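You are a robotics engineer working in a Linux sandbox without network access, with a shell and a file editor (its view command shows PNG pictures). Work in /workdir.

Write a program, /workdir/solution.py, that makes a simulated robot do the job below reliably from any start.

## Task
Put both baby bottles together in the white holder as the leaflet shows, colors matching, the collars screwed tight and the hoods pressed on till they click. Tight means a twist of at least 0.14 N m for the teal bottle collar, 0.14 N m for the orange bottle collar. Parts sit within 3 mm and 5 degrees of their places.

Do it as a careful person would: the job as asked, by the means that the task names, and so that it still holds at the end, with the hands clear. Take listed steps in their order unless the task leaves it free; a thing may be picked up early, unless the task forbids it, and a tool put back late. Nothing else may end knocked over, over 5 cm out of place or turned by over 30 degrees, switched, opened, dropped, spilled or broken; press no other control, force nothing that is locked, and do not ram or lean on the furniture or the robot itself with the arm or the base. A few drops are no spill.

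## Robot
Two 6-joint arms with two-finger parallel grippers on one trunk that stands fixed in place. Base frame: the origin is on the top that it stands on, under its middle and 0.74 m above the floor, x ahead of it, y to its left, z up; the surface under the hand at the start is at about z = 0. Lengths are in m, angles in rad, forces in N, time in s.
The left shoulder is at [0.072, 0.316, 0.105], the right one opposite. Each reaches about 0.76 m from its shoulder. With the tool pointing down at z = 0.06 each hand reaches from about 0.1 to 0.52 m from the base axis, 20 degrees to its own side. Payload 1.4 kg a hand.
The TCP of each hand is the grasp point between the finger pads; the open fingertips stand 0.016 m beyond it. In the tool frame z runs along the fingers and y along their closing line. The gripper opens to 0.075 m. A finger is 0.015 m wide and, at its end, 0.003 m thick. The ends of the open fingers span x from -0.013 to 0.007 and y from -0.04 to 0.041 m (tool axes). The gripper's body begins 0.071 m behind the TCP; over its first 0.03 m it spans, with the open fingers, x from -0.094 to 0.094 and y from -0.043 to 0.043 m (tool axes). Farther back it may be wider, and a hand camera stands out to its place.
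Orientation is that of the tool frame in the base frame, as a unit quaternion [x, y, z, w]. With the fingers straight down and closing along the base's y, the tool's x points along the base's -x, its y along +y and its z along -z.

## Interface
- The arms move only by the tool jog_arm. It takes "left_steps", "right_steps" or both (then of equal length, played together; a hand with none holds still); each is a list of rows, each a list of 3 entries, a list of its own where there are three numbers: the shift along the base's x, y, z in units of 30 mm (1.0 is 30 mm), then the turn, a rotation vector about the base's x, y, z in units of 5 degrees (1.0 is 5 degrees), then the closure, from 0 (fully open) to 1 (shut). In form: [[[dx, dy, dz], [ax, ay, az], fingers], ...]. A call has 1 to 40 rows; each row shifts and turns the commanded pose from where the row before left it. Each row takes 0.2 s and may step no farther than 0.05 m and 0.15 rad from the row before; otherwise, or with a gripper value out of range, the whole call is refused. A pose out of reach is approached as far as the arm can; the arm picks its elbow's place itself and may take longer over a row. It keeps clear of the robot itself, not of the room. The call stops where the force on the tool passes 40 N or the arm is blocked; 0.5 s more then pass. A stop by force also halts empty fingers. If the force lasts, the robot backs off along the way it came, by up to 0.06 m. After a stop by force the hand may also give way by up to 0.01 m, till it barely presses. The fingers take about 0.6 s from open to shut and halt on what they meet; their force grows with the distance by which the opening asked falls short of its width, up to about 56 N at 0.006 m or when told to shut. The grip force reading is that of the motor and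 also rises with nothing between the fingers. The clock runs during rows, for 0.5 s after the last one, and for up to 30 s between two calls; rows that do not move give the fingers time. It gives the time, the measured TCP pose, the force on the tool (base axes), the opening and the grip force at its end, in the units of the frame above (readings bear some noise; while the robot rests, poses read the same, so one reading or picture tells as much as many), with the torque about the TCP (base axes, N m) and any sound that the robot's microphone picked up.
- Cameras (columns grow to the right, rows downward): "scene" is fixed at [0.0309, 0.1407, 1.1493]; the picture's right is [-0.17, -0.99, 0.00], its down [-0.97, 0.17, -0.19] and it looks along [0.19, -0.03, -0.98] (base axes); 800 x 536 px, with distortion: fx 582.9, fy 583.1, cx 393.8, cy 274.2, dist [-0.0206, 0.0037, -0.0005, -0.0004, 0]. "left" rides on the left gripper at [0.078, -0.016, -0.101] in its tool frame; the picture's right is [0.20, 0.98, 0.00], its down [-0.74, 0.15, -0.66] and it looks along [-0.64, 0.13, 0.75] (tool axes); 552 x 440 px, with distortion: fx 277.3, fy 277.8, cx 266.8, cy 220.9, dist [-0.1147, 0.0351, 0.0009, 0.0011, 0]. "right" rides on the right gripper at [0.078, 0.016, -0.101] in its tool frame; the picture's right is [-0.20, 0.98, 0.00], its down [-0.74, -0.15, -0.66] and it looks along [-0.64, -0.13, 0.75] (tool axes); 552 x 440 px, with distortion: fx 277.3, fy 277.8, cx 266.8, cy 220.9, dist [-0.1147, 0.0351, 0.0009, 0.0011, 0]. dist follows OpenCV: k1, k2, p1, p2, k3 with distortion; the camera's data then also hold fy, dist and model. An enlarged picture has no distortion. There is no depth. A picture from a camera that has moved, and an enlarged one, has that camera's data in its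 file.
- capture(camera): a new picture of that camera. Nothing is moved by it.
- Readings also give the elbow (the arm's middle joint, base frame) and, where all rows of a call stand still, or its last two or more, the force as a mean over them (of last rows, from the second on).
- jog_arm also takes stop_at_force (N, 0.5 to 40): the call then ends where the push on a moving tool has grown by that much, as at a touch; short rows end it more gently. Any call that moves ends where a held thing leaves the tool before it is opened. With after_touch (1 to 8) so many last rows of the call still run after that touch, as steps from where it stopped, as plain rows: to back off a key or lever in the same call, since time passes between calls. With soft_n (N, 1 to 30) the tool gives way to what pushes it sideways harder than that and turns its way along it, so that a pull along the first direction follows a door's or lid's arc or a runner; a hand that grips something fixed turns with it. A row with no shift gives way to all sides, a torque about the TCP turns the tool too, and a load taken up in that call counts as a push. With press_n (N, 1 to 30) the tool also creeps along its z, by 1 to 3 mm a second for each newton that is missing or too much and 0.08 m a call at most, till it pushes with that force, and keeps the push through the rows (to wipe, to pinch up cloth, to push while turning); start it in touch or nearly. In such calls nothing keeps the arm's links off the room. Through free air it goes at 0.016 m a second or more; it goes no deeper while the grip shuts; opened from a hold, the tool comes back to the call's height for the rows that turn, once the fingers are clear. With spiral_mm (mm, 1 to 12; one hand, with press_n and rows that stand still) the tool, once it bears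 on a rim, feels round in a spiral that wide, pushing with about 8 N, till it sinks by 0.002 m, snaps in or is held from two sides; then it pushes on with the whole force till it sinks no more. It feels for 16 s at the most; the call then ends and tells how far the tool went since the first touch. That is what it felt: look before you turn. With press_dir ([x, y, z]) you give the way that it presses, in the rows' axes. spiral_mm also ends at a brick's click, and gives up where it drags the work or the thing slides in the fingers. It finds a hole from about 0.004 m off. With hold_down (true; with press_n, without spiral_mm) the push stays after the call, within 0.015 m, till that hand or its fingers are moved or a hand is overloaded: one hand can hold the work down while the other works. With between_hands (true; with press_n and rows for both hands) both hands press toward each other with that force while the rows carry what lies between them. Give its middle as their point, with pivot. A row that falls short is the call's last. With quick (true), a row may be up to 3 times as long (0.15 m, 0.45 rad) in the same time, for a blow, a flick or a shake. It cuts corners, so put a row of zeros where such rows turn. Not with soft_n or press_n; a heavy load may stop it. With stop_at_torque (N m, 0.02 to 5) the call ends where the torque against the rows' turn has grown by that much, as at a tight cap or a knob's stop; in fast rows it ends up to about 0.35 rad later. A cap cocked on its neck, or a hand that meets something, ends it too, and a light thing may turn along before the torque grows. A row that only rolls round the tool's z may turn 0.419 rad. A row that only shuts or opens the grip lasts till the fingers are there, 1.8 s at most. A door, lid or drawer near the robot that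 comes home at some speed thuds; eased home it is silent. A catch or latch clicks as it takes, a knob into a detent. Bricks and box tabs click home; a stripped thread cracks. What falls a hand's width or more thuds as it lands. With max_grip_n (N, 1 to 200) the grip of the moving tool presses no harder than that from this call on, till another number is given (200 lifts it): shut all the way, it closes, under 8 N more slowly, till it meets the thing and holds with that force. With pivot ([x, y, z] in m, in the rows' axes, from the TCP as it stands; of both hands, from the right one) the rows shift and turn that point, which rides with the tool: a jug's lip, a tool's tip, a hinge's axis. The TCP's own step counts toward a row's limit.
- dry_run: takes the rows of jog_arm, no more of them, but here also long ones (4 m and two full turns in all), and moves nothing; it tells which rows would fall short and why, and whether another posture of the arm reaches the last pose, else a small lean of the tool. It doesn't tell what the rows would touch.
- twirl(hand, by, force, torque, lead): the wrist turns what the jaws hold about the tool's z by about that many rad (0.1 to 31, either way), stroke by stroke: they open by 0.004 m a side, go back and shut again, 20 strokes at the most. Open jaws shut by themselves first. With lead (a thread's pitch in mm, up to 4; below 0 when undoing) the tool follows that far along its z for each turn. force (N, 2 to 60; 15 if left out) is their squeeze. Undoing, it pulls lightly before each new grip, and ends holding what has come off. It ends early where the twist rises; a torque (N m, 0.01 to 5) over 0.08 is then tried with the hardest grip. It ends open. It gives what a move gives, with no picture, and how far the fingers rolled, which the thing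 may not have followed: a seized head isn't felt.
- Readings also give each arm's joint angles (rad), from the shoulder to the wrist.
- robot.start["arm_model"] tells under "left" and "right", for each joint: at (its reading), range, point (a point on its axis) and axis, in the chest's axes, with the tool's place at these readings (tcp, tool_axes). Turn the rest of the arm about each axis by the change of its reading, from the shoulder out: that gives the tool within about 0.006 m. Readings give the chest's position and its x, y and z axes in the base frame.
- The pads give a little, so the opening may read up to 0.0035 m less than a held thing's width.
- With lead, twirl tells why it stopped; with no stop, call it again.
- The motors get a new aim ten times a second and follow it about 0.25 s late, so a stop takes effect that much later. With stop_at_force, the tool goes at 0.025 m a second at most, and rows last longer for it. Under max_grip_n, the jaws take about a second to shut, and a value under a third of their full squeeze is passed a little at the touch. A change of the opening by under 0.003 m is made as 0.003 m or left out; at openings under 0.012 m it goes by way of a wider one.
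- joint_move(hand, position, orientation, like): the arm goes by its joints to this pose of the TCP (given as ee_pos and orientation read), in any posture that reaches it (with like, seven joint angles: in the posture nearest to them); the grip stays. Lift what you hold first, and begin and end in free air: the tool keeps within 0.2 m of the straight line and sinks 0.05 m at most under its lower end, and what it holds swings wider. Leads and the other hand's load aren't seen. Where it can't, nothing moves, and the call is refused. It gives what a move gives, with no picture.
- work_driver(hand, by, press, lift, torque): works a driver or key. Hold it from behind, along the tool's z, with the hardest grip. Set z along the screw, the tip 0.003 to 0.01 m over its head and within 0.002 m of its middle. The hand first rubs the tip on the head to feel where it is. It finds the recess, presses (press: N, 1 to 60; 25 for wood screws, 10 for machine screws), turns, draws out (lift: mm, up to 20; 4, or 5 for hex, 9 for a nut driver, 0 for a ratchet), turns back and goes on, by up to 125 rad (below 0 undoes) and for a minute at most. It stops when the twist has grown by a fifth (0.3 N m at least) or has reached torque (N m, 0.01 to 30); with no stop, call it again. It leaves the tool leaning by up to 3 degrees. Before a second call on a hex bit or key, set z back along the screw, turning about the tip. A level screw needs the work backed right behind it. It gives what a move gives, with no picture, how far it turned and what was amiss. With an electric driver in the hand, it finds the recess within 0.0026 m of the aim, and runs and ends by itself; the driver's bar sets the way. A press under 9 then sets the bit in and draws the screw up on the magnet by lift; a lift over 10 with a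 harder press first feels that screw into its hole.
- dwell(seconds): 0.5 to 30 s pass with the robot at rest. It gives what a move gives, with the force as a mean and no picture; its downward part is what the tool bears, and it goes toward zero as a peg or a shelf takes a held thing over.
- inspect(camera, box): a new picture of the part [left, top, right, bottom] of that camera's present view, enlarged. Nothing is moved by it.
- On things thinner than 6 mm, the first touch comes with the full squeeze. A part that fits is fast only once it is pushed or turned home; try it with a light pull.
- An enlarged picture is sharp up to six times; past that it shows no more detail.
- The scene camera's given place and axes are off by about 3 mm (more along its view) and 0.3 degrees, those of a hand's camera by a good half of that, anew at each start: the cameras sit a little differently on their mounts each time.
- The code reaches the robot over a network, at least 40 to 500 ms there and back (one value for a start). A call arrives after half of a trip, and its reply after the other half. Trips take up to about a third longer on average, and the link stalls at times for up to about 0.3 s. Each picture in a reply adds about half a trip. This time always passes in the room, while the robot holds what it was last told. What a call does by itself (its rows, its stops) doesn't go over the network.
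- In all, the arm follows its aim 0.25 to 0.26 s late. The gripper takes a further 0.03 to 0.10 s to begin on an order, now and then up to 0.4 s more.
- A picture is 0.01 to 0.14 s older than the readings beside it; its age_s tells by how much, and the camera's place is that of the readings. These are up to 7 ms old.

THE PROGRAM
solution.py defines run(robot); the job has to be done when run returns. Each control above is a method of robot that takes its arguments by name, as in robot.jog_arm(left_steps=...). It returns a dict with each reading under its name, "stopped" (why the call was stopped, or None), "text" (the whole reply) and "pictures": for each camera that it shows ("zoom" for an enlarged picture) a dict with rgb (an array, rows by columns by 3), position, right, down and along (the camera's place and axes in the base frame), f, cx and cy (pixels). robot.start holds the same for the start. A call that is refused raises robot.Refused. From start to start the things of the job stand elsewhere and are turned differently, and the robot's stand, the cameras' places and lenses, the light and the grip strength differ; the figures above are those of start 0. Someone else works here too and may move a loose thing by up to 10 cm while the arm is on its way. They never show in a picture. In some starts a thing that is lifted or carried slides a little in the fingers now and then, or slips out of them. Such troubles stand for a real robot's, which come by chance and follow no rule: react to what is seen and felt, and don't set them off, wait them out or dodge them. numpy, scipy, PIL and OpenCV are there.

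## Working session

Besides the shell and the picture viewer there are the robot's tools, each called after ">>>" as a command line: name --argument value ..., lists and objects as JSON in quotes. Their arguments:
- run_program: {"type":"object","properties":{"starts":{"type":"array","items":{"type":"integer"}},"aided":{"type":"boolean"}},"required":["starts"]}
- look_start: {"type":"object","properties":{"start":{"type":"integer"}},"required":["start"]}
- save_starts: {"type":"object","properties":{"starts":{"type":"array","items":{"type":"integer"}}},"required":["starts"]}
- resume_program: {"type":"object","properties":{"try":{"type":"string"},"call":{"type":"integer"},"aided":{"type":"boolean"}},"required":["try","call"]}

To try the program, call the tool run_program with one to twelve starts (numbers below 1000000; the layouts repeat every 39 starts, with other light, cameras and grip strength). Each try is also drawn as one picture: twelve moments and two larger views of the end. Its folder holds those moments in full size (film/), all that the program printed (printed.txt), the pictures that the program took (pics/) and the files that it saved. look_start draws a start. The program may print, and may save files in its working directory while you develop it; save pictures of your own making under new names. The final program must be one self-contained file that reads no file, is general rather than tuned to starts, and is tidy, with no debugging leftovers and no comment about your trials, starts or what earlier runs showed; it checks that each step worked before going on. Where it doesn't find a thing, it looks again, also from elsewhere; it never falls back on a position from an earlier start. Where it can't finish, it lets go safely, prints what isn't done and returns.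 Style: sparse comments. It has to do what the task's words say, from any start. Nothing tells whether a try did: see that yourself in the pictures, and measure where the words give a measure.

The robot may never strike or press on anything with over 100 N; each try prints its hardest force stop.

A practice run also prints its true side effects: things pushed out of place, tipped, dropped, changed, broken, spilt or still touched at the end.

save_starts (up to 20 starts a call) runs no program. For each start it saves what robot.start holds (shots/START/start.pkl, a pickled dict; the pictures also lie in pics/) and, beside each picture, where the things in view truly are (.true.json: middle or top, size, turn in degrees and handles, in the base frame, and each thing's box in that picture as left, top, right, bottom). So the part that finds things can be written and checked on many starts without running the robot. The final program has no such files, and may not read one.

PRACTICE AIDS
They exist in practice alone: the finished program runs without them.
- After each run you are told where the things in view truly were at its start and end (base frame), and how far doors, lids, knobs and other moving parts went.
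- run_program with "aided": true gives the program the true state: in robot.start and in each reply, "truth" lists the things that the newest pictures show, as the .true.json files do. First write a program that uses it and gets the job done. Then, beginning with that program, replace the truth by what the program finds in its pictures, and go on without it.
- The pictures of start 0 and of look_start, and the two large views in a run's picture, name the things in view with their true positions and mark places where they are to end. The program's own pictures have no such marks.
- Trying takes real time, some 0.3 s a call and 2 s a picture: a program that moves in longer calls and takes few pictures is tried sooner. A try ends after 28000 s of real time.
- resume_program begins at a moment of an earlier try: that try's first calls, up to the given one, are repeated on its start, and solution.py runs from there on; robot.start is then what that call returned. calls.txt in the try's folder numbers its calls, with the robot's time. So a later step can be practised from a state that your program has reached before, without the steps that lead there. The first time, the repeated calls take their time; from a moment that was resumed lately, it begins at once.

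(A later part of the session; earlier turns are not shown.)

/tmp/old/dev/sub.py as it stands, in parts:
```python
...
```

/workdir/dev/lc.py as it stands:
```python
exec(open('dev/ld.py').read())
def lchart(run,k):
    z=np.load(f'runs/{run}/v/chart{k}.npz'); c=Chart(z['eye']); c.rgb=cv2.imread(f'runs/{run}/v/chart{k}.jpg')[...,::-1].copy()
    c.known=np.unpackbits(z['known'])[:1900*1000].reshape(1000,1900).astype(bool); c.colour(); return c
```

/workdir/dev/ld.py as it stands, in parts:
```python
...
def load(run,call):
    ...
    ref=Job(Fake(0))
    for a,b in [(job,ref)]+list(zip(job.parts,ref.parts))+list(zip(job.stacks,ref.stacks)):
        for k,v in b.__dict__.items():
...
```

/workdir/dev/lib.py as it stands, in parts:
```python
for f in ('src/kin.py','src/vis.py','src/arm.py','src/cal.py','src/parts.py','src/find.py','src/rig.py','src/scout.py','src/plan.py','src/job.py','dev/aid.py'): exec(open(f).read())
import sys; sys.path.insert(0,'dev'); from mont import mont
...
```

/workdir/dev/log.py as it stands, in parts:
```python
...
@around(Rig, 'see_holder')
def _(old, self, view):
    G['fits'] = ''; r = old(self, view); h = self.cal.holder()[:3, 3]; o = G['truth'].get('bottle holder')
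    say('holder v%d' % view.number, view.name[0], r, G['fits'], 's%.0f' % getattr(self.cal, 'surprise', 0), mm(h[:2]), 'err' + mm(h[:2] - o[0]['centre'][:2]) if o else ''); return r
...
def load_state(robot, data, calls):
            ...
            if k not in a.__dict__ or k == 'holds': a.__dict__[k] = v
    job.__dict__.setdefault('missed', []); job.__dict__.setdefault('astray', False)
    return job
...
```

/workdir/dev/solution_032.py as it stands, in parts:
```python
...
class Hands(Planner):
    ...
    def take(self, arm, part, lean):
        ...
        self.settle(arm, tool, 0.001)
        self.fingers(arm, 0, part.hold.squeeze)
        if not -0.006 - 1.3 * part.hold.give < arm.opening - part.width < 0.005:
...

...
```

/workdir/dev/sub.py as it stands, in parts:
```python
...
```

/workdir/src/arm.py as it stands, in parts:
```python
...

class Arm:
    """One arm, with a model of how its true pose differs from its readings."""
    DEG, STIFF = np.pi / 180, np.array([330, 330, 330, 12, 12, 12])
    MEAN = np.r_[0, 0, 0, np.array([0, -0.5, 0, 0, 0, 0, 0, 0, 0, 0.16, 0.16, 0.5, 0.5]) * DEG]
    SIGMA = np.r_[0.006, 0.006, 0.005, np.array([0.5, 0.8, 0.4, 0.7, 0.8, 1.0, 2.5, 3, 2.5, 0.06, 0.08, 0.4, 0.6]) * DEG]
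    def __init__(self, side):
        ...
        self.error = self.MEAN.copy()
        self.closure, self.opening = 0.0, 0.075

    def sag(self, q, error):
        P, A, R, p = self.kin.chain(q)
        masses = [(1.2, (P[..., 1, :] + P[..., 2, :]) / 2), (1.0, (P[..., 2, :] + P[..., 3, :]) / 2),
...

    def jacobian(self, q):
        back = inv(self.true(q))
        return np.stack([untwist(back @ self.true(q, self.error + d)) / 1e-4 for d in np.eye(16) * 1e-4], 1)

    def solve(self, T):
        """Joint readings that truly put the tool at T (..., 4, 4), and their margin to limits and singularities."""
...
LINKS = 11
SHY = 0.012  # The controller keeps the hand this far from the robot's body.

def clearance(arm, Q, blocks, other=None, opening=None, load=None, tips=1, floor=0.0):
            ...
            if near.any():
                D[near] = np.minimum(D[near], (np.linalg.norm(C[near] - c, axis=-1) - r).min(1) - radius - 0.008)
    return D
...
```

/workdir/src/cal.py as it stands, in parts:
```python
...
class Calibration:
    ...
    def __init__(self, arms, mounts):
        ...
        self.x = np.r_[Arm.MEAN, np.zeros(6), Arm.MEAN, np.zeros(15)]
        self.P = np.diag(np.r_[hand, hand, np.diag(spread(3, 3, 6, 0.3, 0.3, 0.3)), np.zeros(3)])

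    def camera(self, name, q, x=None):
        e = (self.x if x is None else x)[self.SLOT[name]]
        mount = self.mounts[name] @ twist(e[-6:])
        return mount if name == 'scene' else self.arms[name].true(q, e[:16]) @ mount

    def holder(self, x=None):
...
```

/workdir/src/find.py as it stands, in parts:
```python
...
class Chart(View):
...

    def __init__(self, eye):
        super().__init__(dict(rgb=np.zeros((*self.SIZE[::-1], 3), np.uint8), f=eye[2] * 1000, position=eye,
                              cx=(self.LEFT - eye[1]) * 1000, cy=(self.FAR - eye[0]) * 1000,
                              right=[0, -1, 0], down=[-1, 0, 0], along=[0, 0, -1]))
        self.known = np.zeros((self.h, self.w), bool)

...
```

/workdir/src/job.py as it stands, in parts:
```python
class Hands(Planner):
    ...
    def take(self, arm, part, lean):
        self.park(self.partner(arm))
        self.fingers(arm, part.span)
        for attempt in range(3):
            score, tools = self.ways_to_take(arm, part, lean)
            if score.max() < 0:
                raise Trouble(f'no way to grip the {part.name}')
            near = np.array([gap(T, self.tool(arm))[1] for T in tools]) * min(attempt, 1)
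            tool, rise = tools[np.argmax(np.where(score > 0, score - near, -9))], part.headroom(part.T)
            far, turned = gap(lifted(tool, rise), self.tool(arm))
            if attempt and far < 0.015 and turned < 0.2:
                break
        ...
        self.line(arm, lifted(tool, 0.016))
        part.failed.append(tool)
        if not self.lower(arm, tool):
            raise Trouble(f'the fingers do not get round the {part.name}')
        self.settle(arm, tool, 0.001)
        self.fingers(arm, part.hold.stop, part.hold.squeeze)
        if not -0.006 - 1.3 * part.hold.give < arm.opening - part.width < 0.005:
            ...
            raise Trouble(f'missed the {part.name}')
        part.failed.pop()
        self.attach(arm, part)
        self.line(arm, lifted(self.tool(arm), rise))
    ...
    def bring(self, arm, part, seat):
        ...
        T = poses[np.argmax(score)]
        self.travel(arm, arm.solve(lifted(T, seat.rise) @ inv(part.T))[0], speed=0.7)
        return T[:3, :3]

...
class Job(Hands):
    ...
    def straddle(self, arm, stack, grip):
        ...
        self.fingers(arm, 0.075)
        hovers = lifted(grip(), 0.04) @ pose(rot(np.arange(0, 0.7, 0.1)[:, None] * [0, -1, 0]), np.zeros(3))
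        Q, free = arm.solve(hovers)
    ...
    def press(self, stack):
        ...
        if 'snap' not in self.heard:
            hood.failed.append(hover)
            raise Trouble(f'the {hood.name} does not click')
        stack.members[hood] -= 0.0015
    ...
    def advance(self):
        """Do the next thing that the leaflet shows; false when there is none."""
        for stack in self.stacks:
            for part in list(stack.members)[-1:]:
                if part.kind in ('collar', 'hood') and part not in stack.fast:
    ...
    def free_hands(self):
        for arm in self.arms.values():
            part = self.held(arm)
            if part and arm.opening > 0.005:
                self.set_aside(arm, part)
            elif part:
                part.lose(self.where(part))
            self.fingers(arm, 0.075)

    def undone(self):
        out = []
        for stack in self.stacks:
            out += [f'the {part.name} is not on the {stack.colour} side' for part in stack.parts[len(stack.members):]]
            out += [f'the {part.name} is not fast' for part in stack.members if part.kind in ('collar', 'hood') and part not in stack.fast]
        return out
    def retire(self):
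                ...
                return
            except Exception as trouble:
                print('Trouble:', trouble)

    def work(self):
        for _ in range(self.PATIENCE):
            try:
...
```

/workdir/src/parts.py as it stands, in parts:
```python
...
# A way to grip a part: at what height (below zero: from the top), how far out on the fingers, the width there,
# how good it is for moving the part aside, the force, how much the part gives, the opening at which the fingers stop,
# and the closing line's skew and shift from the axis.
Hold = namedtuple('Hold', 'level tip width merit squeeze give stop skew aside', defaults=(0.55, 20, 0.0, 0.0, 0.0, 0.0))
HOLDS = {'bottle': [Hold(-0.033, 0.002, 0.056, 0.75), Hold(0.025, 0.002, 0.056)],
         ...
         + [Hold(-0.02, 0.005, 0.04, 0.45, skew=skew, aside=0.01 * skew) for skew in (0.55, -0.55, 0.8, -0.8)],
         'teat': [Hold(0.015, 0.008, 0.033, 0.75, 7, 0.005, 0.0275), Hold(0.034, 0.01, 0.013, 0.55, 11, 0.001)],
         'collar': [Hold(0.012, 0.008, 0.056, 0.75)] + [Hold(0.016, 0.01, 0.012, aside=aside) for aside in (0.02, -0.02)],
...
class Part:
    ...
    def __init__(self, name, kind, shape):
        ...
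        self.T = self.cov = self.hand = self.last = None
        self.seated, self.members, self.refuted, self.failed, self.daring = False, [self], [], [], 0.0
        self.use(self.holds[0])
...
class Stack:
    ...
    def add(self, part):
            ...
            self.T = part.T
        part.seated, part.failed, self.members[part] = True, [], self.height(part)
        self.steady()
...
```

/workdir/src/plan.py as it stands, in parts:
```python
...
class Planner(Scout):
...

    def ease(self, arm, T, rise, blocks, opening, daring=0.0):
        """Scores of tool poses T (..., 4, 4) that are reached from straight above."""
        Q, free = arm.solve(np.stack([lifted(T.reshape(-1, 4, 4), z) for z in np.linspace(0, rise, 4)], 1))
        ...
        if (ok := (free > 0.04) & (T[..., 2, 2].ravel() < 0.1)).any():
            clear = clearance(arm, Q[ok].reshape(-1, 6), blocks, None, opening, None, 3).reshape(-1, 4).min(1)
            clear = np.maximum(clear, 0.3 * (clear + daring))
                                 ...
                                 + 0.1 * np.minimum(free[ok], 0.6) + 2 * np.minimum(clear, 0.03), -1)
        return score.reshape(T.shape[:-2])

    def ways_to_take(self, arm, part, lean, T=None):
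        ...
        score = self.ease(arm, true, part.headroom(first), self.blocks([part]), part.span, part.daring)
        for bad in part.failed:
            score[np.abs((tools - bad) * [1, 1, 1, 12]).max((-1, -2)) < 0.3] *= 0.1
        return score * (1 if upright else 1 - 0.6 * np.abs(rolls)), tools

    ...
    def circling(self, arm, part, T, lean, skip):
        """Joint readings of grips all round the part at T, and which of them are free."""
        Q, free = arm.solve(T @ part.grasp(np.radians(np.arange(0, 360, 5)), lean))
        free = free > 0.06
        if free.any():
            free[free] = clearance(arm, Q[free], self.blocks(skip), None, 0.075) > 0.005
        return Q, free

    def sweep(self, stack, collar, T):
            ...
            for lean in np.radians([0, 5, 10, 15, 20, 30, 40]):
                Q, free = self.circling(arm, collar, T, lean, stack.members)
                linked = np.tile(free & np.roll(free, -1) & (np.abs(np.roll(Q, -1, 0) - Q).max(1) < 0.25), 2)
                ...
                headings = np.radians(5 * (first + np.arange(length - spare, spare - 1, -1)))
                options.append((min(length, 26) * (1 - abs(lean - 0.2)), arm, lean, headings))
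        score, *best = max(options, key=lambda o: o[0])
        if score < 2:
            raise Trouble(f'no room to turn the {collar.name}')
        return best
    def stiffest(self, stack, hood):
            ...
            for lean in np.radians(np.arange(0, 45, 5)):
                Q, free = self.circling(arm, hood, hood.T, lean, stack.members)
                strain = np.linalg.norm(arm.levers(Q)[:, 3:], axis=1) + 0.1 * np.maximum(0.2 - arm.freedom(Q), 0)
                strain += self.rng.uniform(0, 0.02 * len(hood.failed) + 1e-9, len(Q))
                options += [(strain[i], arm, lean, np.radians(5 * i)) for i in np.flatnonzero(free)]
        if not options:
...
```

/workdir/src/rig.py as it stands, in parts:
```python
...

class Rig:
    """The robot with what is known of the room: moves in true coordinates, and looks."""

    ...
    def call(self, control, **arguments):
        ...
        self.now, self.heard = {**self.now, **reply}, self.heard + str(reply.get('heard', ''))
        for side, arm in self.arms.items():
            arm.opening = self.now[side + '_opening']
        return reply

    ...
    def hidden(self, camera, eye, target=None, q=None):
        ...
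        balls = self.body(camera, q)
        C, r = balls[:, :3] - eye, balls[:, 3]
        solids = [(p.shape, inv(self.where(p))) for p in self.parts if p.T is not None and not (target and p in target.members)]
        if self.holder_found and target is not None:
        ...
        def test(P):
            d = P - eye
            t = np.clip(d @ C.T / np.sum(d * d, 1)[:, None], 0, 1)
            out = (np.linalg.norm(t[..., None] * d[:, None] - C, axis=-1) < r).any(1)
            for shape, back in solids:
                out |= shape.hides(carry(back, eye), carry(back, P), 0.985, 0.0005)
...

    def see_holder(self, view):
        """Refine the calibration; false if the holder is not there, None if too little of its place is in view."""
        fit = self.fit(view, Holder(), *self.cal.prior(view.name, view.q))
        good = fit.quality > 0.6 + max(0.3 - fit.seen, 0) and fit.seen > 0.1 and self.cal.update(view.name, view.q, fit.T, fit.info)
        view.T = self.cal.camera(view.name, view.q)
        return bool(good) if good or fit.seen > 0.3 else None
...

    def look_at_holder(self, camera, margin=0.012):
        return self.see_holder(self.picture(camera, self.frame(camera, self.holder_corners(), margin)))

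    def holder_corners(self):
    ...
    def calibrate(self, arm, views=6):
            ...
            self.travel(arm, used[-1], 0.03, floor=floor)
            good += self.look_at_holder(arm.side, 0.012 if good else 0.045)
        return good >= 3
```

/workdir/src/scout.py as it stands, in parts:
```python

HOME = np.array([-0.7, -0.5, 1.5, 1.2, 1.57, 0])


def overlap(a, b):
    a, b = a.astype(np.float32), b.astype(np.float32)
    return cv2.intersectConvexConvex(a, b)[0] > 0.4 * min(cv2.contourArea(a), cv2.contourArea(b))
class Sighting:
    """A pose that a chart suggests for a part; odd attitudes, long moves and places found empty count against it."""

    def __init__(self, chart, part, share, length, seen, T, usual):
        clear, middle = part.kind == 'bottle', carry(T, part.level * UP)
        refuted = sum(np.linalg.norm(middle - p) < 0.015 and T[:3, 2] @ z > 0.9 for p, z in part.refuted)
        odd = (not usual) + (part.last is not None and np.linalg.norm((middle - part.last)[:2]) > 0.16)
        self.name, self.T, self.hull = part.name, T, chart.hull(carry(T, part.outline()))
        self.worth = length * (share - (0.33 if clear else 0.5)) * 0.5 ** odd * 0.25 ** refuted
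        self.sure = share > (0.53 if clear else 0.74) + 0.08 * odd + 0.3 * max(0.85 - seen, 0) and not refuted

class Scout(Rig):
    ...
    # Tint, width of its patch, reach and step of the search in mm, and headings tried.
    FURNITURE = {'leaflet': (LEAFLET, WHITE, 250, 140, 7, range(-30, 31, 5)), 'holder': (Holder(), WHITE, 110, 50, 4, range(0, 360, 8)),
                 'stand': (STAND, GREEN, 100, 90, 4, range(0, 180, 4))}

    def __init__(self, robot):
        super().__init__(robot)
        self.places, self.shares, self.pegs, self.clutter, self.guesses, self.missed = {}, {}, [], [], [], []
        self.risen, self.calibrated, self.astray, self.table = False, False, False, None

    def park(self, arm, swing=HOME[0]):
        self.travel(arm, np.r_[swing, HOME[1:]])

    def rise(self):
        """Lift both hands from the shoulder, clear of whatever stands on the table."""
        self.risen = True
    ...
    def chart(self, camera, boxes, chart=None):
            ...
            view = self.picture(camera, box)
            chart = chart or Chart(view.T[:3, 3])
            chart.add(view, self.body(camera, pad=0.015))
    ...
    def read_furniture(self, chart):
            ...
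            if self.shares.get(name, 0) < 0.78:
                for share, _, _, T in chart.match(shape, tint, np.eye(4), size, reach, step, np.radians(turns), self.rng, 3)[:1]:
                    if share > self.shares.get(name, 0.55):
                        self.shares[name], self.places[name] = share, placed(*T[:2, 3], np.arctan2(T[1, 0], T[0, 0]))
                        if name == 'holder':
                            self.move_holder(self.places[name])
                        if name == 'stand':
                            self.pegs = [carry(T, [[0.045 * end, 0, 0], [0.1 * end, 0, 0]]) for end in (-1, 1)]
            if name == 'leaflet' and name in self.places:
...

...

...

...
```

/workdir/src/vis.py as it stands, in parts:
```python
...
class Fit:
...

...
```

View /tmp/m.png

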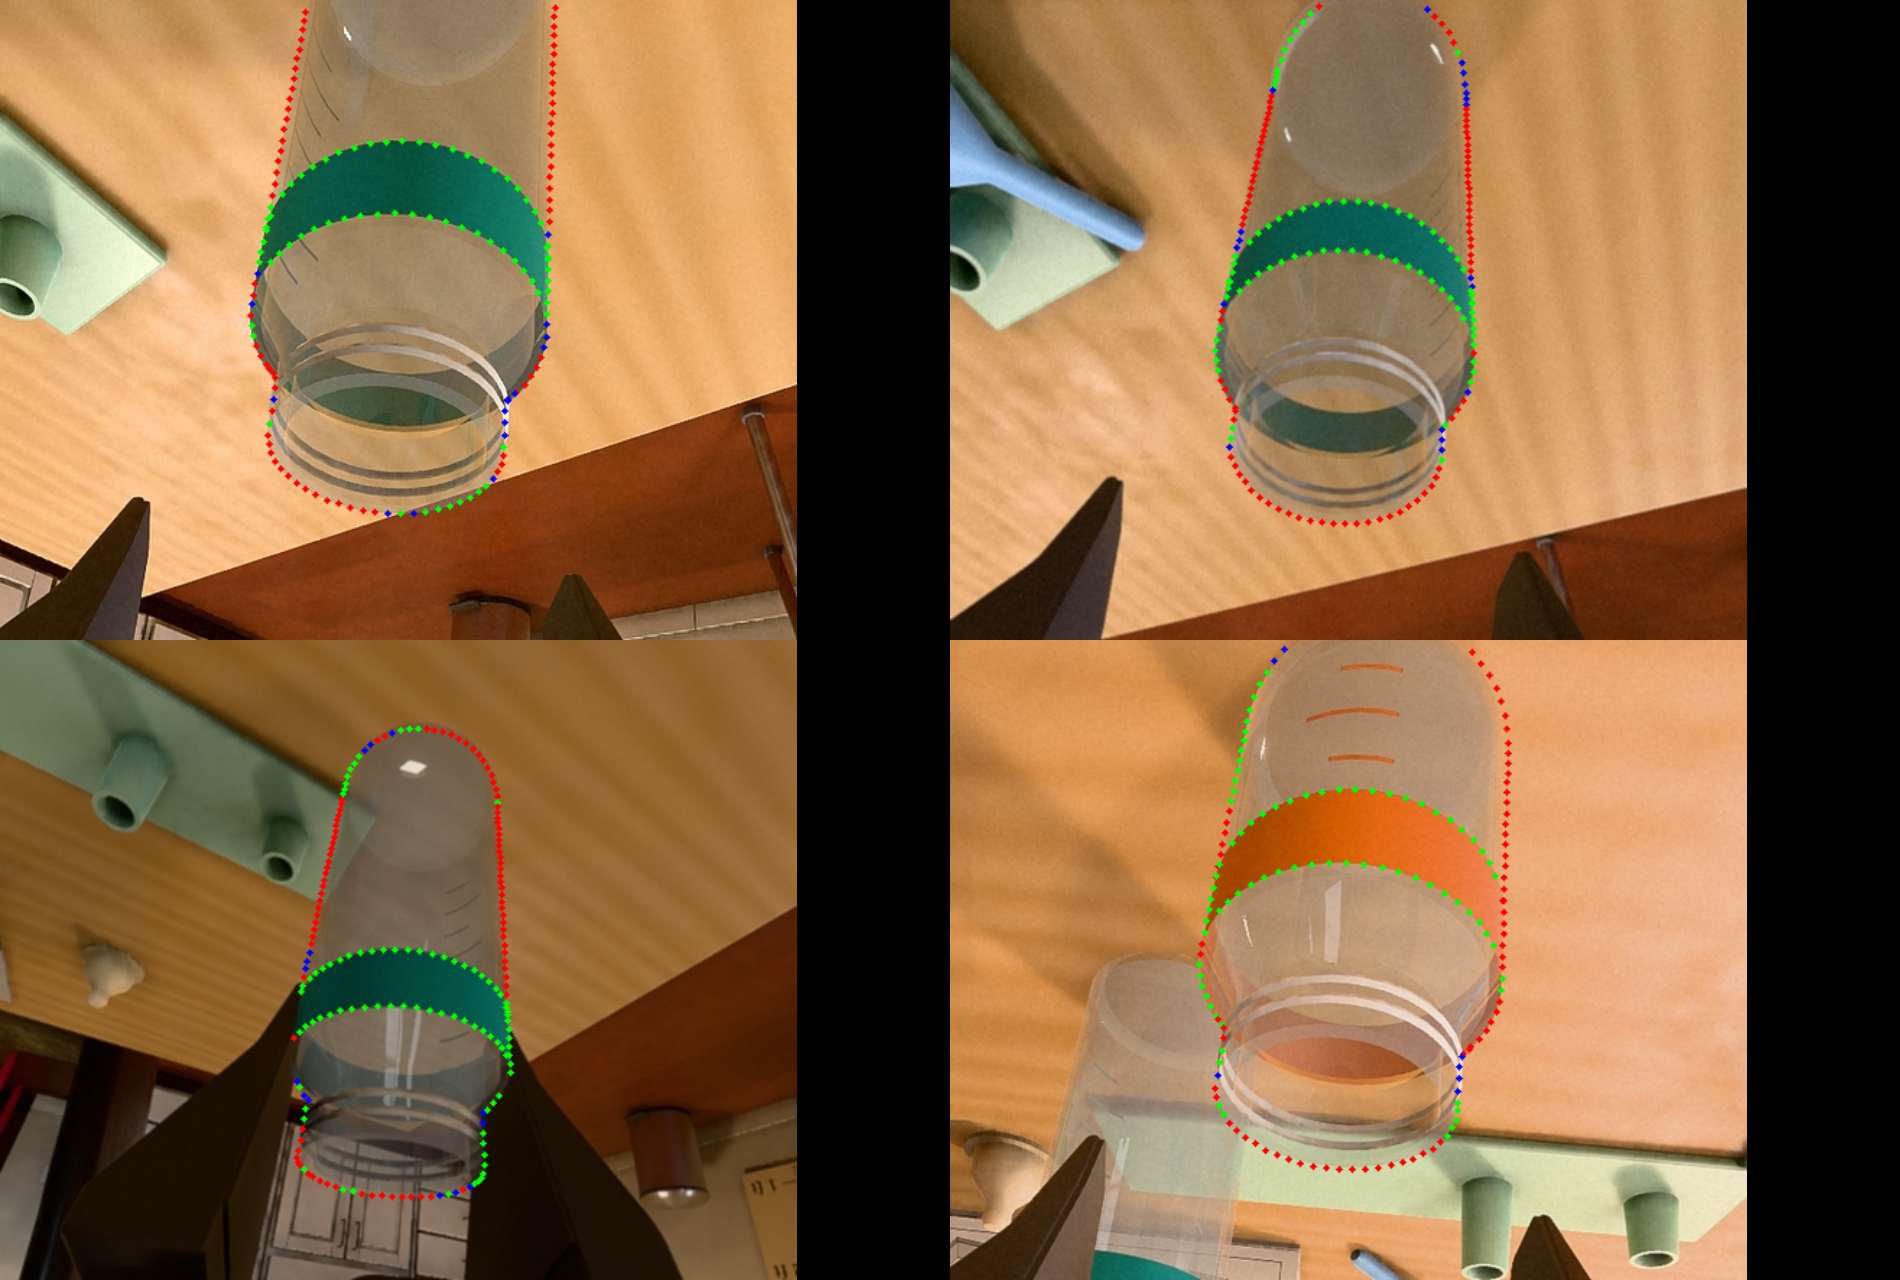

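```bash
cd /workdir && python - <<'E'
exec(open('dev/sub.py').read())
sub('src/vis.py',("        quality = np.mean(np.minimum(2 * w, 1) * (np.abs(d - J @ dx) < 1.5))\n",
"        quality = np.average(np.minimum(2 * w, 1) * (np.abs(d - J @ dx) < 1.5), weights=np.where(E[:, 9] == WHITE, 0.4, 1))\n"))
E
OMP_NUM_THREADS=1 python dev/rp.py 'bottle' 032 033 2>&1 | tail -n 2 &
cat > dev/t4.py <<'E'
exec(open('dev/lc.py').read())
import re,glob
# bottle sightings in the first calibrated scene chart of each run
for f in sorted(sum((glob.glob('runs/%s*/trace.txt'%p) for p in sys.argv[1:]),[])):
    run=f.split('/')[1]; L=open(f).read()
    m=re.search(r'calibrate R.*?overview.*?read chart(\d+)',L,re.S)
    if not m: continue
    c=lchart(run,m[1]); job=Job(Fake(0)); out=run[9:]
    for part in job.parts[::5]:
        t=re.search(r'%s.*\((-?\d+),(-?\d+),(-?\d+)\) t\d+ err\((-?\d),(-?\d),-?\d\) T0'%part.name,L)
        if not t: continue
        true=np.array([int(t[1])-int(t[4]),int(t[2])-int(t[5])])/1000
        T=standing([*true,0]); s=c.support(part.shape,T)
        S=c.match(part.shape,part.tint,part.attitudes()[0],56,45,3,np.radians(range(0,360,15)),rng)
        good=[x for x in S if np.linalg.norm(x[3][:2,3]-true)<.012]; bad=[x for x in S if np.linalg.norm(x[3][:2,3]-true)>.012]
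        out+=' | %s %s false %s'%(part.name[0],good and '%.2f/%.2f'%(good[0][0],good[0][2]) or 'none(%.2f/%.2f)'%(s[0],s[2]),bad and '%.2f'%max(x[0] for x in bad))
    print(out,flush=True)
E
OMP_NUM_THREADS=1 python dev/t4.py 032 033; wait
```

```text
100 | s 0.64/1.00 false 0.60 | t 0.74/1.00 false 0.55
101 | s 0.62/1.00 false 0.49 | t 0.64/1.00 false 0.62
102 | s 0.70/1.00 false 0.29 | t 0.82/1.00 false 0.56
103 | s 0.66/1.00 false 0.71 | t 0.76/1.00 false 0.52
95 | s 0.70/1.00 false 0.68 | t none(0.57/0.28) false 0.68
96 | s 0.53/0.68 false 0.41 | t none(0.81/1.00) false 0.47
97 | s 0.66/1.00 false 0.61 | t 0.57/1.00 false 0.55
98 | s none(0.79/0.41) false 0.38 | t none(0.00/0.00) false 0.24
99 | s 0.59/0.81 false 0.53 | t 0.84/1.00 false 0.56
104 | s 0.39/1.00 false 0.42 | t 0.60/0.79 false 0.44
105 | s 0.65/1.00 false 0.68 | t 0.68/1.00 false 0.56
106 | s 0.62/1.00 false 0.33 | t 0.58/1.00 false 0.35
107 | s 0.68/1.00 false 0.60 | t 0.76/1.00 false 0.61
109 | s 0.47/1.00 false 0.66 | t 0.83/1.00 false 0.51
110 | s 0.62/1.00 false 0.36 | t 0.66/0.44 false 0.56
111 | s 0.40/1.00 false 0.58 | t 0.65/1.00 false 0.59
112 | s none(0.48/1.00) false 0.40 | t 0.46/1.00 false 0.53
[[0.61 0.65 0.75 0.79 0.82]
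 [0.44 0.5  0.68 0.73 0.78]]
```

```bash
cd /workdir && cat > dev/t5.py <<'E'
exec(open('dev/lib.py').read())
eyes=np.vstack([np.load('/tmp/eyes.npy'),[[-0.0928,-0.5052,0.7808],[-0.3235,-0.8798,1.3559]]])
P=np.mgrid[0.1:0.6:0.025,-0.5:0.61:0.025,0.02:0.03].reshape(3,-1).T
def shaded(eye,balls,P):
    C,d=balls[:,:3]-eye,P-eye; t=np.clip(d@C.T/np.sum(d*d,1)[:,None],0,1)
    return (np.linalg.norm(t[...,None]*d[:,None]-C,axis=-1)<balls[:,3]).any(1)
arms=[Arm('left'),Arm('right')]
F={'old':[np.r_[s,HOME[1:]] for s in (-0.7,-2,0.5)],
   'two':[np.r_[s,h] for s in (-0.7,-2,-1.35,-0.1,0.5) for h in (HOME[1:],[0.2,0.6,1.3,1.57,0])],
   'two4':[np.r_[s,h] for s in (-0.7,-2,-1.35,-0.1,0.5) for h in (HOME[1:],[0.4,0.6,0.9,1.57,0])]}
for q in ([0,0.4,0.6,0.9,1.57,0],):
    q=np.array(q,float); C,r=arms[0].balls(q); print(q,arms[0].freedom(q).round(2),'low',(C[3:,2]-r[3:]).min().round(3),'high',(C[:,2]+r).max().round(2),'reach',(np.linalg.norm(C[:,:2]-arms[0].kin.base[:2],axis=1)+r).max().round(2))
for name,Q in F.items():
    R=[]
    for eye in eyes:
        S=[np.array([shaded(eye,np.c_[a.balls(q)]+[0,0,0,.015],P) for q in Q]) for a in arms]
        un=(S[0][0]|S[1][0]); row=[un.sum()]
        for k in range(3):
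            best=min(((S[0][i]|S[1][j])&un for i in range(len(Q)) for j in range(len(Q))),key=np.sum) if 0 else (min(S[0],key=lambda s:(s&un).sum())|min(S[1],key=lambda s:(s&un).sum()))&un
            un=best; row.append(un.sum())
        R.append(row)
    R=np.array(R)*6.25; print(name,'cm2 mean',R.mean(0).round(),'max',R.max(0),'106/108',R[-2:].tolist())
E
OMP_NUM_THREADS=1 python dev/t5.py
```

```text
[0.   0.4  0.6  0.9  1.57 0.  ] 0.1 low 0.292 high 0.6 reach 0.53
old cm2 mean [1026.  480.  403.  403.] max [2825.   1487.5  1156.25 1156.25] 106/108 [[2825.0, 1487.5, 1156.25, 1156.25], [1868.75, 725.0, 600.0, 600.0]]
two cm2 mean [1026.  265.  182.  170.] max [2825.    725.    506.25  393.75] 106/108 [[2825.0, 550.0, 400.0, 356.25], [1868.75, 406.25, 275.0, 212.5]]
two4 cm2 mean [1026.  117.   34.   33.] max [2825.    337.5   150.    131.25] 106/108 [[2825.0, 187.5, 106.25, 93.75], [1868.75, 218.75, 93.75, 87.5]]
```

```bash
cd /workdir && python - <<'E'
exec(open('dev/sub.py').read())
# parked partner as an obstacle
sub('src/arm.py',
("- r).min(1) - radius - 0.008)","- r).min(1) - radius - APART)"),
("SHY = 0.012  # The controller keeps the hand this far from the robot's body.","SHY, APART = 0.012, 0.025  # The controller keeps the hand this far from the robot's body, and the arms from each other."),
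("""        self.closure, self.opening = 0.0, 0.075
""","""        self.closure, self.opening = 0.0, 0.075
        shoulder, elbow = self.kin.chain(HOME)[0][1:3]
        self.parked = rod(shoulder, elbow + 0.25 * (elbow - shoulder), 0.045 + APART)
"""),
("""

class Arm:
""","""HOME = np.array([-0.7, -0.5, 1.5, 1.2, 1.57, 0])


class Arm:
"""),
("""    def jacobian(self, q):
        back = inv(self.true(q))
        return np.stack([untwist(back @ self.true(q, self.error + d)) / 1e-4 for d in np.eye(16) * 1e-4], 1)

""",""))
s=open('src/arm.py').read(); i=s.index('TRUNK ='); print(s[i:i+420])
sub('src/cal.py',
("""        self.P = np.diag(np.r_[hand, hand, np.diag(spread(3, 3, 6, 0.3, 0.3, 0.3)), np.zeros(3)])
""","""        self.P = np.diag(np.r_[hand, hand, np.diag(spread(3, 3, 6, 0.3, 0.3, 0.3)), np.zeros(3)])
        self.share()

    def share(self):
        for side, arm in self.arms.items():
            arm.error = self.x[self.SLOT[side]][:16]
"""),
("""        for side, arm in self.arms.items():
            arm.error = self.x[self.SLOT[side]][:16]
        return True""","""        self.share()
        return True"""))
sub('src/parts.py',
("""# how good it is for moving the part aside, the force, how much the part gives, the opening at which the fingers stop,
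# and the closing line's skew and shift from the axis.
Hold = namedtuple('Hold', 'level tip width merit squeeze give stop skew aside', defaults=(0.55, 20, 0.0, 0.0, 0.0, 0.0))""",
"""# how good it is for moving the part aside, the force, how much the part gives, and the closing line's skew and shift from the axis.
Hold = namedtuple('Hold', 'level tip width merit squeeze give skew aside', defaults=(0.55, 20, 0.0, 0.0, 0.0))"""),
("0.75, 7, 0.005, 0.0275)","0.75, 4, 0.005)"),
("self.seated, self.members, self.refuted, self.failed, self.daring = False, [self], [], [], 0.0","self.seated, self.members, self.refuted, self.daring = False, [self], [], 0.0"),
("part.seated, part.failed, self.members[part] = True, [], self.height(part)","part.seated, self.members[part] = True, self.height(part)"))
sub('src/rig.py',
("""class Rig:
""","""def shaded(eye, balls, P):
    \"\"\"Which of the points the balls hide from the eye.\"\"\"
    C, d = balls[:, :3] - eye, P - eye
    t = np.clip(d @ C.T / np.sum(d * d, 1)[:, None], 0, 1)
    return (np.linalg.norm(t[..., None] * d[:, None] - C, axis=-1) < balls[:, 3]).any(1)


class Rig:
"""),
("""        C, r = balls[:, :3] - eye, balls[:, 3]
""",""),
("""            d = P - eye
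            t = np.clip(d @ C.T / np.sum(d * d, 1)[:, None], 0, 1)
            out = (np.linalg.norm(t[..., None] * d[:, None] - C, axis=-1) < r).any(1)
""","""            out = shaded(eye, balls, P)
"""),
("def see_holder(self, view):","def see_holder(self, view, strict):"),
("""        good = fit.quality > 0.6 + max(0.3 - fit.seen, 0) and fit.seen > 0.1 and self.cal.update(view.name, view.q, fit.T, fit.info)
""","""        least, shown = (0.8, 0.45) if strict else (0.6 + max(0.3 - fit.seen, 0), 0.1)
        good = fit.quality > least and fit.seen > shown and self.cal.update(view.name, view.q, fit.T, fit.info)
"""),
("""    def look_at_holder(self, camera, margin=0.012):
        return self.see_holder(self.picture(camera, self.frame(camera, self.holder_corners(), margin)))
""","""    def look_at_holder(self, camera, margin=0.012, strict=False):
        return self.see_holder(self.picture(camera, self.frame(camera, self.holder_corners(), margin)), strict)
"""),
("good += self.look_at_holder(arm.side, 0.012 if good else 0.045)","good += bool(self.look_at_holder(arm.side, 0.012 if good else 0.045, True))"))
sub('src/find.py',
("""    def __init__(self, eye):
""","""    def __init__(self, camera, eye):
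"""),
("        self.known = np.zeros((self.h, self.w), bool)","        self.camera, self.known = camera, np.zeros((self.h, self.w), bool)"))
sub('src/scout.py',
("HOME = np.array([-0.7, -0.5, 1.5, 1.2, 1.57, 0])\n","# High postures out of the scene camera's way, drawn in or stretched out.\nASIDE = np.array([[swing, *shape] for shape in (HOME[1:], [0.4, 0.6, 0.8, 1.57, 0]) for swing in (HOME[0], -1.35, -2.0, 0.0)])\n"),
('''odd attitudes, long moves and places found empty count against it."""

    def __init__(self, chart, part, share, length, seen, T, usual):
        clear, middle = part.kind == 'bottle', carry(T, part.level * UP)
''','''odd attitudes, long moves, far places and those found empty count against it."""

    def __init__(self, chart, holder, part, share, length, seen, T, usual):
        clear, middle = part.kind == 'bottle', carry(T, part.level * UP)
'''),
("""        self.name, self.T, self.hull = part.name, T, chart.hull(carry(T, part.outline()))
        self.worth = length * (share - (0.33 if clear else 0.5)) * 0.5 ** odd * 0.25 ** refuted
""","""        self.part, self.name, self.T, self.middle, self.hull = part, part.name, T, middle, chart.hull(carry(T, part.outline()))
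        remote = 1 + (np.linalg.norm(middle - holder[:3, 3]) / 0.55) ** 4
        self.worth = length * (share - (0.33 if clear else 0.5)) * 0.5 ** odd * 0.4 ** refuted / remote
"""),
("Sighting(chart, part, *found, k == 0)","Sighting(chart, self.cal.holder(), part, *found, k == 0)"),
("WHITE, 110, 50, 4,","WHITE, 110, 72, 4,"),
("""    def park(self, arm, swing=HOME[0]):
        self.travel(arm, np.r_[swing, HOME[1:]])
""","""    def park(self, *arms):
        for arm in arms or self.arms.values():
            self.travel(arm, HOME)

    def clear_view(self, points):
        \"\"\"Move the arms to where they hide the fewest of the points from the scene camera.\"\"\"
        eye = self.lens['scene'].T[:3, 3]
        for arm in self.arms.values():
            hides = [shaded(eye, np.c_[arm.balls(q)] + [0, 0, 0, 0.015], points).sum() for q in ASIDE]
            self.travel(arm, ASIDE[np.argmin(hides + 1000 * (self.room(arm)(ASIDE) < 0.025))])
"""),
("Chart(view.T[:3, 3])","Chart(camera, view.T[:3, 3])"),
("""                for share, _, _, T in chart.match(shape, tint, np.eye(4), size, reach, step, np.radians(turns), self.rng, 3)[:1]:
                    if share > self.shares.get(name, 0.55):
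                        self.shares[name], self.places[name] = share, placed(*T[:2, 3], np.arctan2(T[1, 0], T[0, 0]))
                        if name == 'holder':
                            self.move_holder(self.places[name])
                        if name == 'stand':
""","""                for share, _, seen, T in chart.match(shape, tint, np.eye(4), size, reach, step, np.radians(turns), self.rng, 4)[:1]:
                    T = placed(*T[:2, 3], np.arctan2(T[1, 0], T[0, 0]))
                    if name == 'holder':
                        share = float(share > 0.35 and self.try_holder(chart.camera, T, share * seen > 0.85))
                    if share > self.shares.get(name, 0.55):
                        self.shares[name], self.places[name] = share, T
                        if name == 'stand':
"""),
("""        self.cal.loosen(6, T)
        self.holder_found = True
        for stack in self.stacks:
            if stack.members:
                stack.rest(change @ stack.T)
""","""        self.cal.loosen(12, T)
        for stack in self.stacks:
            if stack.members:
                stack.rest(change @ stack.T)

    def try_holder(self, camera, T, plain):
        \"\"\"Take the holder to be at T if there is room for it and it is plain to see, or an enlarged picture bears it out.\"\"\"
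        before = self.cal.holder()
        if min(b.distance(carry(T, Holder().edges(UP)[:, :3])).min() for b in FIXTURES) < -0.015:
            return False
        self.move_holder(T)
        if good := bool(plain or self.look_at_holder(camera, 0.04, True)):
            self.holder_found = True
        else:
            self.move_holder(before)
        return good
"""),
("""        for swing in (HOME[0], -2.0, 0.5):
            for arm in self.arms.values():
                self.park(arm, swing)
            chart = self.chart('scene', tiles, chart)
            if swing != HOME[0] or not self.calibrated:
""","""        unseen = np.mgrid[0.1:0.66:0.03, -0.66:0.67:0.03, 0:1].reshape(3, -1).T
        for look in range(3):
            self.clear_view(unseen[lens.inside(lens.project(unseen))])
            chart = self.chart('scene', tiles, chart)
            unseen = unseen[sample(chart.known.astype(np.float32), chart.project(unseen)[None])[0] < 0.5] if len(unseen) else unseen
            if look or not self.calibrated:
"""),
("""        for arm in self.arms.values():
            self.park(arm)
        self.table = chart
""","""        self.park()
        self.table = chart
"""),
("from as steeply above as it gets","aslant from above"),
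("Q[np.argmax(unit(eyes - spot)[:, 2] + self.rng.uniform(0, 0.15, len(Q)))]","Q[np.argmin(np.abs(unit(eyes - spot)[:, 2] - 0.85) + self.rng.uniform(0, 0.1, len(Q)))]"),
("""            wanted = [part.name for part in self.missing()]
            hints = [s.T[:3, 3] for s in sorted(self.guesses, key=lambda s: -s.worth) if s.name in wanted][:4]
""","""            wanted = [part.kind for part in self.missing()]
            hints = [s.middle for s in sorted(self.guesses, key=lambda s: -s.worth) if s.part.kind in wanted and self.vacant(s.part, s.T)][:6]
"""),
("""        for arm in self.arms.values():
            self.park(arm)
        self.cal.loosen(2)
        doubtful, self.astray = self.astray or not any(stack.members for stack in self.stacks), False
        if self.holder_found and (self.look_at_holder('scene', 0.03) or not doubtful):
            return
        self.shares.pop('holder', None)
        self.overview()
        self.comb(lambda: 'holder' in self.shares)
        if 'holder' not in self.shares or not self.look_at_holder('scene', 0.03) and self.shares['holder'] < 0.7:
            self.shares.pop('holder', None)
            raise Trouble('the holder is not to be seen')
""","""        self.cal.loosen(2)
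        doubtful, self.astray = self.astray or not any(stack.members for stack in self.stacks), False
        if self.holder_found and (self.holder_from_above() or not doubtful):
            return
        self.shares.pop('holder', None)
        self.overview()
        self.comb(lambda: 'holder' in self.shares)
        if 'holder' not in self.shares:
            raise Trouble('the holder is not to be seen')
        self.holder_from_above()
"""),
("""    def check_holder(self):
""","""    def holder_from_above(self):
        self.clear_view(carry(self.cal.holder(), Holder().edges(UP)[::8, :3]))
        return self.look_at_holder('scene', 0.03)

    def check_holder(self):
"""),
("""                learnt = self.calibrate(arm)
                self.park(arm)
                if not learnt:
                    raise Trouble(f'the {arm.side} camera does not find the holder')
            self.look_at_holder('scene', 0.03)
""","""                self.park(self.partner(arm))
                if not self.calibrate(arm):
                    self.park(arm)
                    self.cal, self.holder_found = Calibration(self.arms, self.cal.mounts), False
                    raise Trouble(f'the {arm.side} camera does not find the holder')
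            self.holder_from_above()
"""))
sub('src/plan.py',
("""    def ease(self, arm, T, rise, blocks, opening, daring=0.0):
""","""    def __init__(self, robot):
        super().__init__(robot)
        self.aim, self.failed = None, []

    def trust(self, T):
        \"\"\"Weights that fall for tool poses close to those at which something has gone wrong.\"\"\"
        return 0.3 ** sum((np.abs((T - bad) * [1, 1, 1, 12]).max((-1, -2)) < 0.4 for bad in self.failed), np.zeros(T.shape[:-2]))

    def ease(self, arm, T, rise, blocks, opening, daring=0.0):
"""),
("Q[ok].reshape(-1, 6), blocks, None,","Q[ok].reshape(-1, 6), blocks + [self.partner(arm).parked], None,"),
("        return score.reshape(T.shape[:-2])","        return score.reshape(T.shape[:-2]) * self.trust(T)"),
("""        for bad in part.failed:
            score[np.abs((tools - bad) * [1, 1, 1, 12]).max((-1, -2)) < 0.3] *= 0.1
""",""),
('''        """Joint readings of grips all round the part at T, and which of them are free."""
        Q, free = arm.solve(T @ part.grasp(np.radians(np.arange(0, 360, 5)), lean))
''','''        """Joint readings of grips all round the part at T, which of them are free, and the trust in them."""
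        tools = T @ part.grasp(np.radians(np.arange(0, 360, 5)), lean)
        Q, free = arm.solve(tools)
'''),
("self.blocks(skip), None, 0.075) > 0.005\n        return Q, free","self.blocks(skip) + [self.partner(arm).parked], None, 0.075) > 0.005\n        return Q, free, self.trust(tools)"),
("Q, free = self.circling(arm, collar,","Q, free, trust = self.circling(arm, collar,"),
("options.append((min(length, 26) * (1 - abs(lean - 0.2)), arm, lean, headings))","options.append((min(length, 26) * (1 - abs(lean - 0.2)) * trust.min() ** 0.3, arm, lean, headings))"),
("        if score < 2:\n","        if score < 0.5:\n"),
("Q, free = self.circling(arm, hood,","Q, free, trust = self.circling(arm, hood,"),
("                strain += self.rng.uniform(0, 0.02 * len(hood.failed) + 1e-9, len(Q))\n","                strain -= 0.02 * np.log(trust)\n"))
sub('src/job.py',
("""            far, turned = gap(lifted(tool, rise), self.tool(arm))
""","""            self.aim, (far, turned) = tool, gap(lifted(tool, rise), self.tool(arm))
"""),
("        part.failed.append(tool)\n",""),("        part.failed.pop()\n",""),
("self.fingers(arm, part.hold.stop, part.hold.squeeze)","self.fingers(arm, 0, part.hold.squeeze)"),
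("""        self.travel(arm, arm.solve(lifted(T, seat.rise) @ inv(part.T))[0], speed=0.7)
""","""        self.aim = T @ inv(part.T)
        self.travel(arm, arm.solve(lifted(self.aim, seat.rise))[0], speed=0.7)
"""),
("""        hovers = lifted(grip(), 0.04) @""","""        self.aim = grip()
        hovers = lifted(self.aim, 0.04) @"""),
("            hood.failed.append(hover)\n",""),
('''false when there is none."""
''','''false when there is none."""
        self.aim = None
'''),
("""                for arm in self.arms.values():
                    self.park(arm)
                return
""","""                return self.park()
"""),
("""            except Exception as trouble:
                print('Trouble:', trouble)
        self.retire()
""","""            except Exception as trouble:
                print('Trouble:', trouble)
                self.failed, self.aim = self.failed + [self.aim] * (self.aim is not None), None
        self.retire()
"""))
sub('dev/log.py',("""def _(old, self, view):
    G['fits'] = ''; r = old(self, view);""","""def _(old, self, view, *a):
    G['fits'] = ''; r = old(self, view, *a);"""),("job.__dict__.setdefault('missed', [])","job.__dict__.setdefault('failed', []); job.__dict__.setdefault('aim', None); [a.__dict__.setdefault('parked', Arm(s).parked) for s, a in job.arms.items()]; job.__dict__.setdefault('missed', [])"))
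sub('dev/lc.py',("Chart(z['eye'])","Chart('scene',z['eye'])"))
sub('dev/ld.py',("[(job,ref)]+","[(job,ref)]+list(zip(job.arms.values(),ref.arms.values()))+"))
E
grep -n 'Chart(\|jacobian(\|\.failed\|\.stop' dev/*.py src/*.py | grep -v solution_ | cut -c1-160; cat dev/sim.py simall tpall
```

```text
TRUNK = np.vstack([np.linspace([0, 0, 0.05, 0.05], [-0.2, 0, 0.55, 0.035], 20)]
                  + [np.linspace([0.06, y, 0.03, 0.042], [0.06, y, 0.115, 0.052], 4) for y in (-0.3, 0.3)])
HOME = np.array([-0.7, -0.5, 1.5, 1.2, 1.57, 0])


class Arm:
    """One arm, with a model of how its true pose differs from its readings."""
    DEG, STIFF = np.pi / 180, np.array([330, 330, 330, 12, 12, 12])
    MEAN = np.r_[0, 0,
dev/cal1.py:15:        d,w=find_edges(v,uv,n,E[:,9].astype(int),step,5); J=edge_jacobian(v,C,n,T); x=np.zeros(6)
dev/cal1.py:40:            uv,n,C=image_edges(o['v'],E,o['T']); d=np.sum((o['m']-uv)*n,1); J=edge_jacobian(o['v'],C,n,o['T']); s=np.sqrt(o['w'])
dev/e14.py:4:    for p in self.parts: p.holds = p.HOLDS[p.kind]; p.failed = []
dev/lc.py:3:    z=np.load(f'runs/{run}/v/chart{k}.npz'); c=Chart('scene',z['eye']); c.rgb=cv2.imread(f'runs/{run}/v/chart{k}.jpg')[...,::-1].copy()
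dev/prof.py:29:            J=np.zeros((len(E),len(H))); J[:,6*k:6*k+6]=edge_jacobian(v,C,n,T)
dev/shapefit.py:13:            Jp=edge_jacobian(v,C,n,T)[:,:5]; Js=[]
dev/td.py:14:        job=Job(Fake(n)); v=job.lens['scene']; c=Chart(v.T[:3,3]); c.add(v,armballs(job))
dev/td.py:16:        L=pickle.load(open(f'tiles/{n}.pkl','rb')); job=Job(Fake(n%39)); c=Chart(L[0]['T'][:3,3])
src/find.py:27:class Chart(View):
src/job.py:344:                self.failed, self.aim = self.failed + [self.aim] * (self.aim is not None), None
src/plan.py:26:        self.aim, self.failed = None, []
src/plan.py:30:        return 0.3 ** sum((np.abs((T - bad) * [1, 1, 1, 12]).max((-1, -2)) < 0.4 for bad in self.failed), np.zeros(T.shape[:-2]))
src/scout.py:59:            chart = chart or Chart(camera, view.T[:3, 3])
src/vis.py:207:def edge_jacobian(view, C, n, T):
src/vis.py:219:    _, reach, axes = np.linalg.svd(edge_jacobian(view, C, n, T) @ root / np.sqrt(len(E)), full_matrices=False)
src/vis.py:264:            J, dx = edge_jacobian(self.view, C, n, T), np.zeros(6)
"""Kinematic smoke test with perfect sight: python dev/sim.py layouts..."""
exec(open('dev/tp.py').read().split('\nif __name__')[0])
import traceback
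class Bot:
    def __init__(s,job): s.job=job; s.T={k:job.reading(a) for k,a in job.arms.items()}; s.open={k:.075 for k in s.T}; s.t=0; s.calls=0; s.grip=None
    def reply(s,**k):
        s.calls+=1; out=dict(stopped=None,t=s.t,**k)
        for a,T in s.T.items():
            tq=0.05+0.4*any(st.turned>12.5 and list(st.members)[-1].kind=='collar' and list(st.members)[-1] not in st.fast for st in s.job.stacks)
            out.update({a+'_ee_pos':T[:3,3].copy(),a+'_orientation':Rot.from_matrix(T[:3,:3]).as_quat(),a+'_opening':s.open[a],a+'_force':np.zeros(3),a+'_torque':np.array([0,0,tq])})
        return out
    def dwell(s,seconds): s.t+=seconds; return s.reply()
    def jog_arm(s,**k):
        for a in s.T:
            rows=k.get(a+'_steps',[]); assert len(rows)<=40
            for d,r,c in rows:
                d,r=np.array(d)*.03,np.radians(np.array(r)*5); assert np.linalg.norm(d)<=.05 and np.linalg.norm(r)<=.15 and 0<=c<=1
                s.T[a]=pose(rot(r)@s.T[a][:3,:3],s.T[a][:3,3]+d); s.t+=.2
                if c<1: s.open[a]=.075*(1-c)
                elif not s.job.held(s.job.arms[a]):
                    p=min([p for p in s.job.parts if p.T is not None and p.hand is None],key=lambda p:np.linalg.norm(carry(p.T,p.level*UP)-s.job.tool(s.job.arms[a])[:3,3])-p.width)
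                    s.open[a]=p.width-.002
        s.t+=.5
        return s.reply(heard='snap')
class V: name='x'
def picture(self,camera,box=None): self.robot.calls+=1; return V()
Rig.picture=picture; Rig.see=lambda *a:True; Rig.see_holder=lambda *a:True; Scout.check_table=lambda s:True
Scout.overview=lambda s:None
def pr(*a):
    e=sys.exc_info()[1]; LOG.append(' '.join(map(str,a))+('' if e is None else ' @'+'<'.join(f.name for f in traceback.extract_tb(e.__traceback__)[:0:-1]) if isinstance(e,Trouble) else traceback.format_exc()[-600:]))
if __name__=='__main__':
  for n in map(int,sys.argv[1:]):
    job=setup(n); t0=time.time(); job.robot=Bot(job); job.calibrated=job.risen=True; job.PATIENCE=3; LOG=[]
    for p in job.missing(): p.rest(job.free_spots(p,p.attitudes()[0][:3,:3])[0])
    _p=print; print=pr; job.work(); print=_p
    print(n,job.robot.calls,'calls %.0fs cpu %.0fs'%(job.robot.t,time.time()-t0),' | '.join(LOG),flush=True)
#!/bin/sh
export OMP_NUM_THREADS=1; cd /workdir; (python dev/sim.py $(seq 0 2 38) > /tmp/a.txt 2>&1 & python dev/sim.py $(seq 1 2 38) > /tmp/b.txt 2>&1; wait); sort -n /tmp/a.txt /tmp/b.txt | grep -v 'cpu [0-9]*s Both' | cut -c1-600; cat /tmp/a.txt /tmp/b.txt | grep -c Both
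#!/bin/sh
export OMP_NUM_THREADS=1; cd /workdir; (python dev/tp.py $(seq 0 2 38) > /tmp/a.txt 2>&1 & python dev/tp.py $(seq 1 2 38) > /tmp/b.txt 2>&1; wait); sort -n /tmp/a.txt /tmp/b.txt | sed 's/ \. / /g; s/ \. / /g; s/ \. / /g; s/ \.~1[0-9][0-9]//g; s/ \.~[89][05]//g' | grep -E "$1"
```

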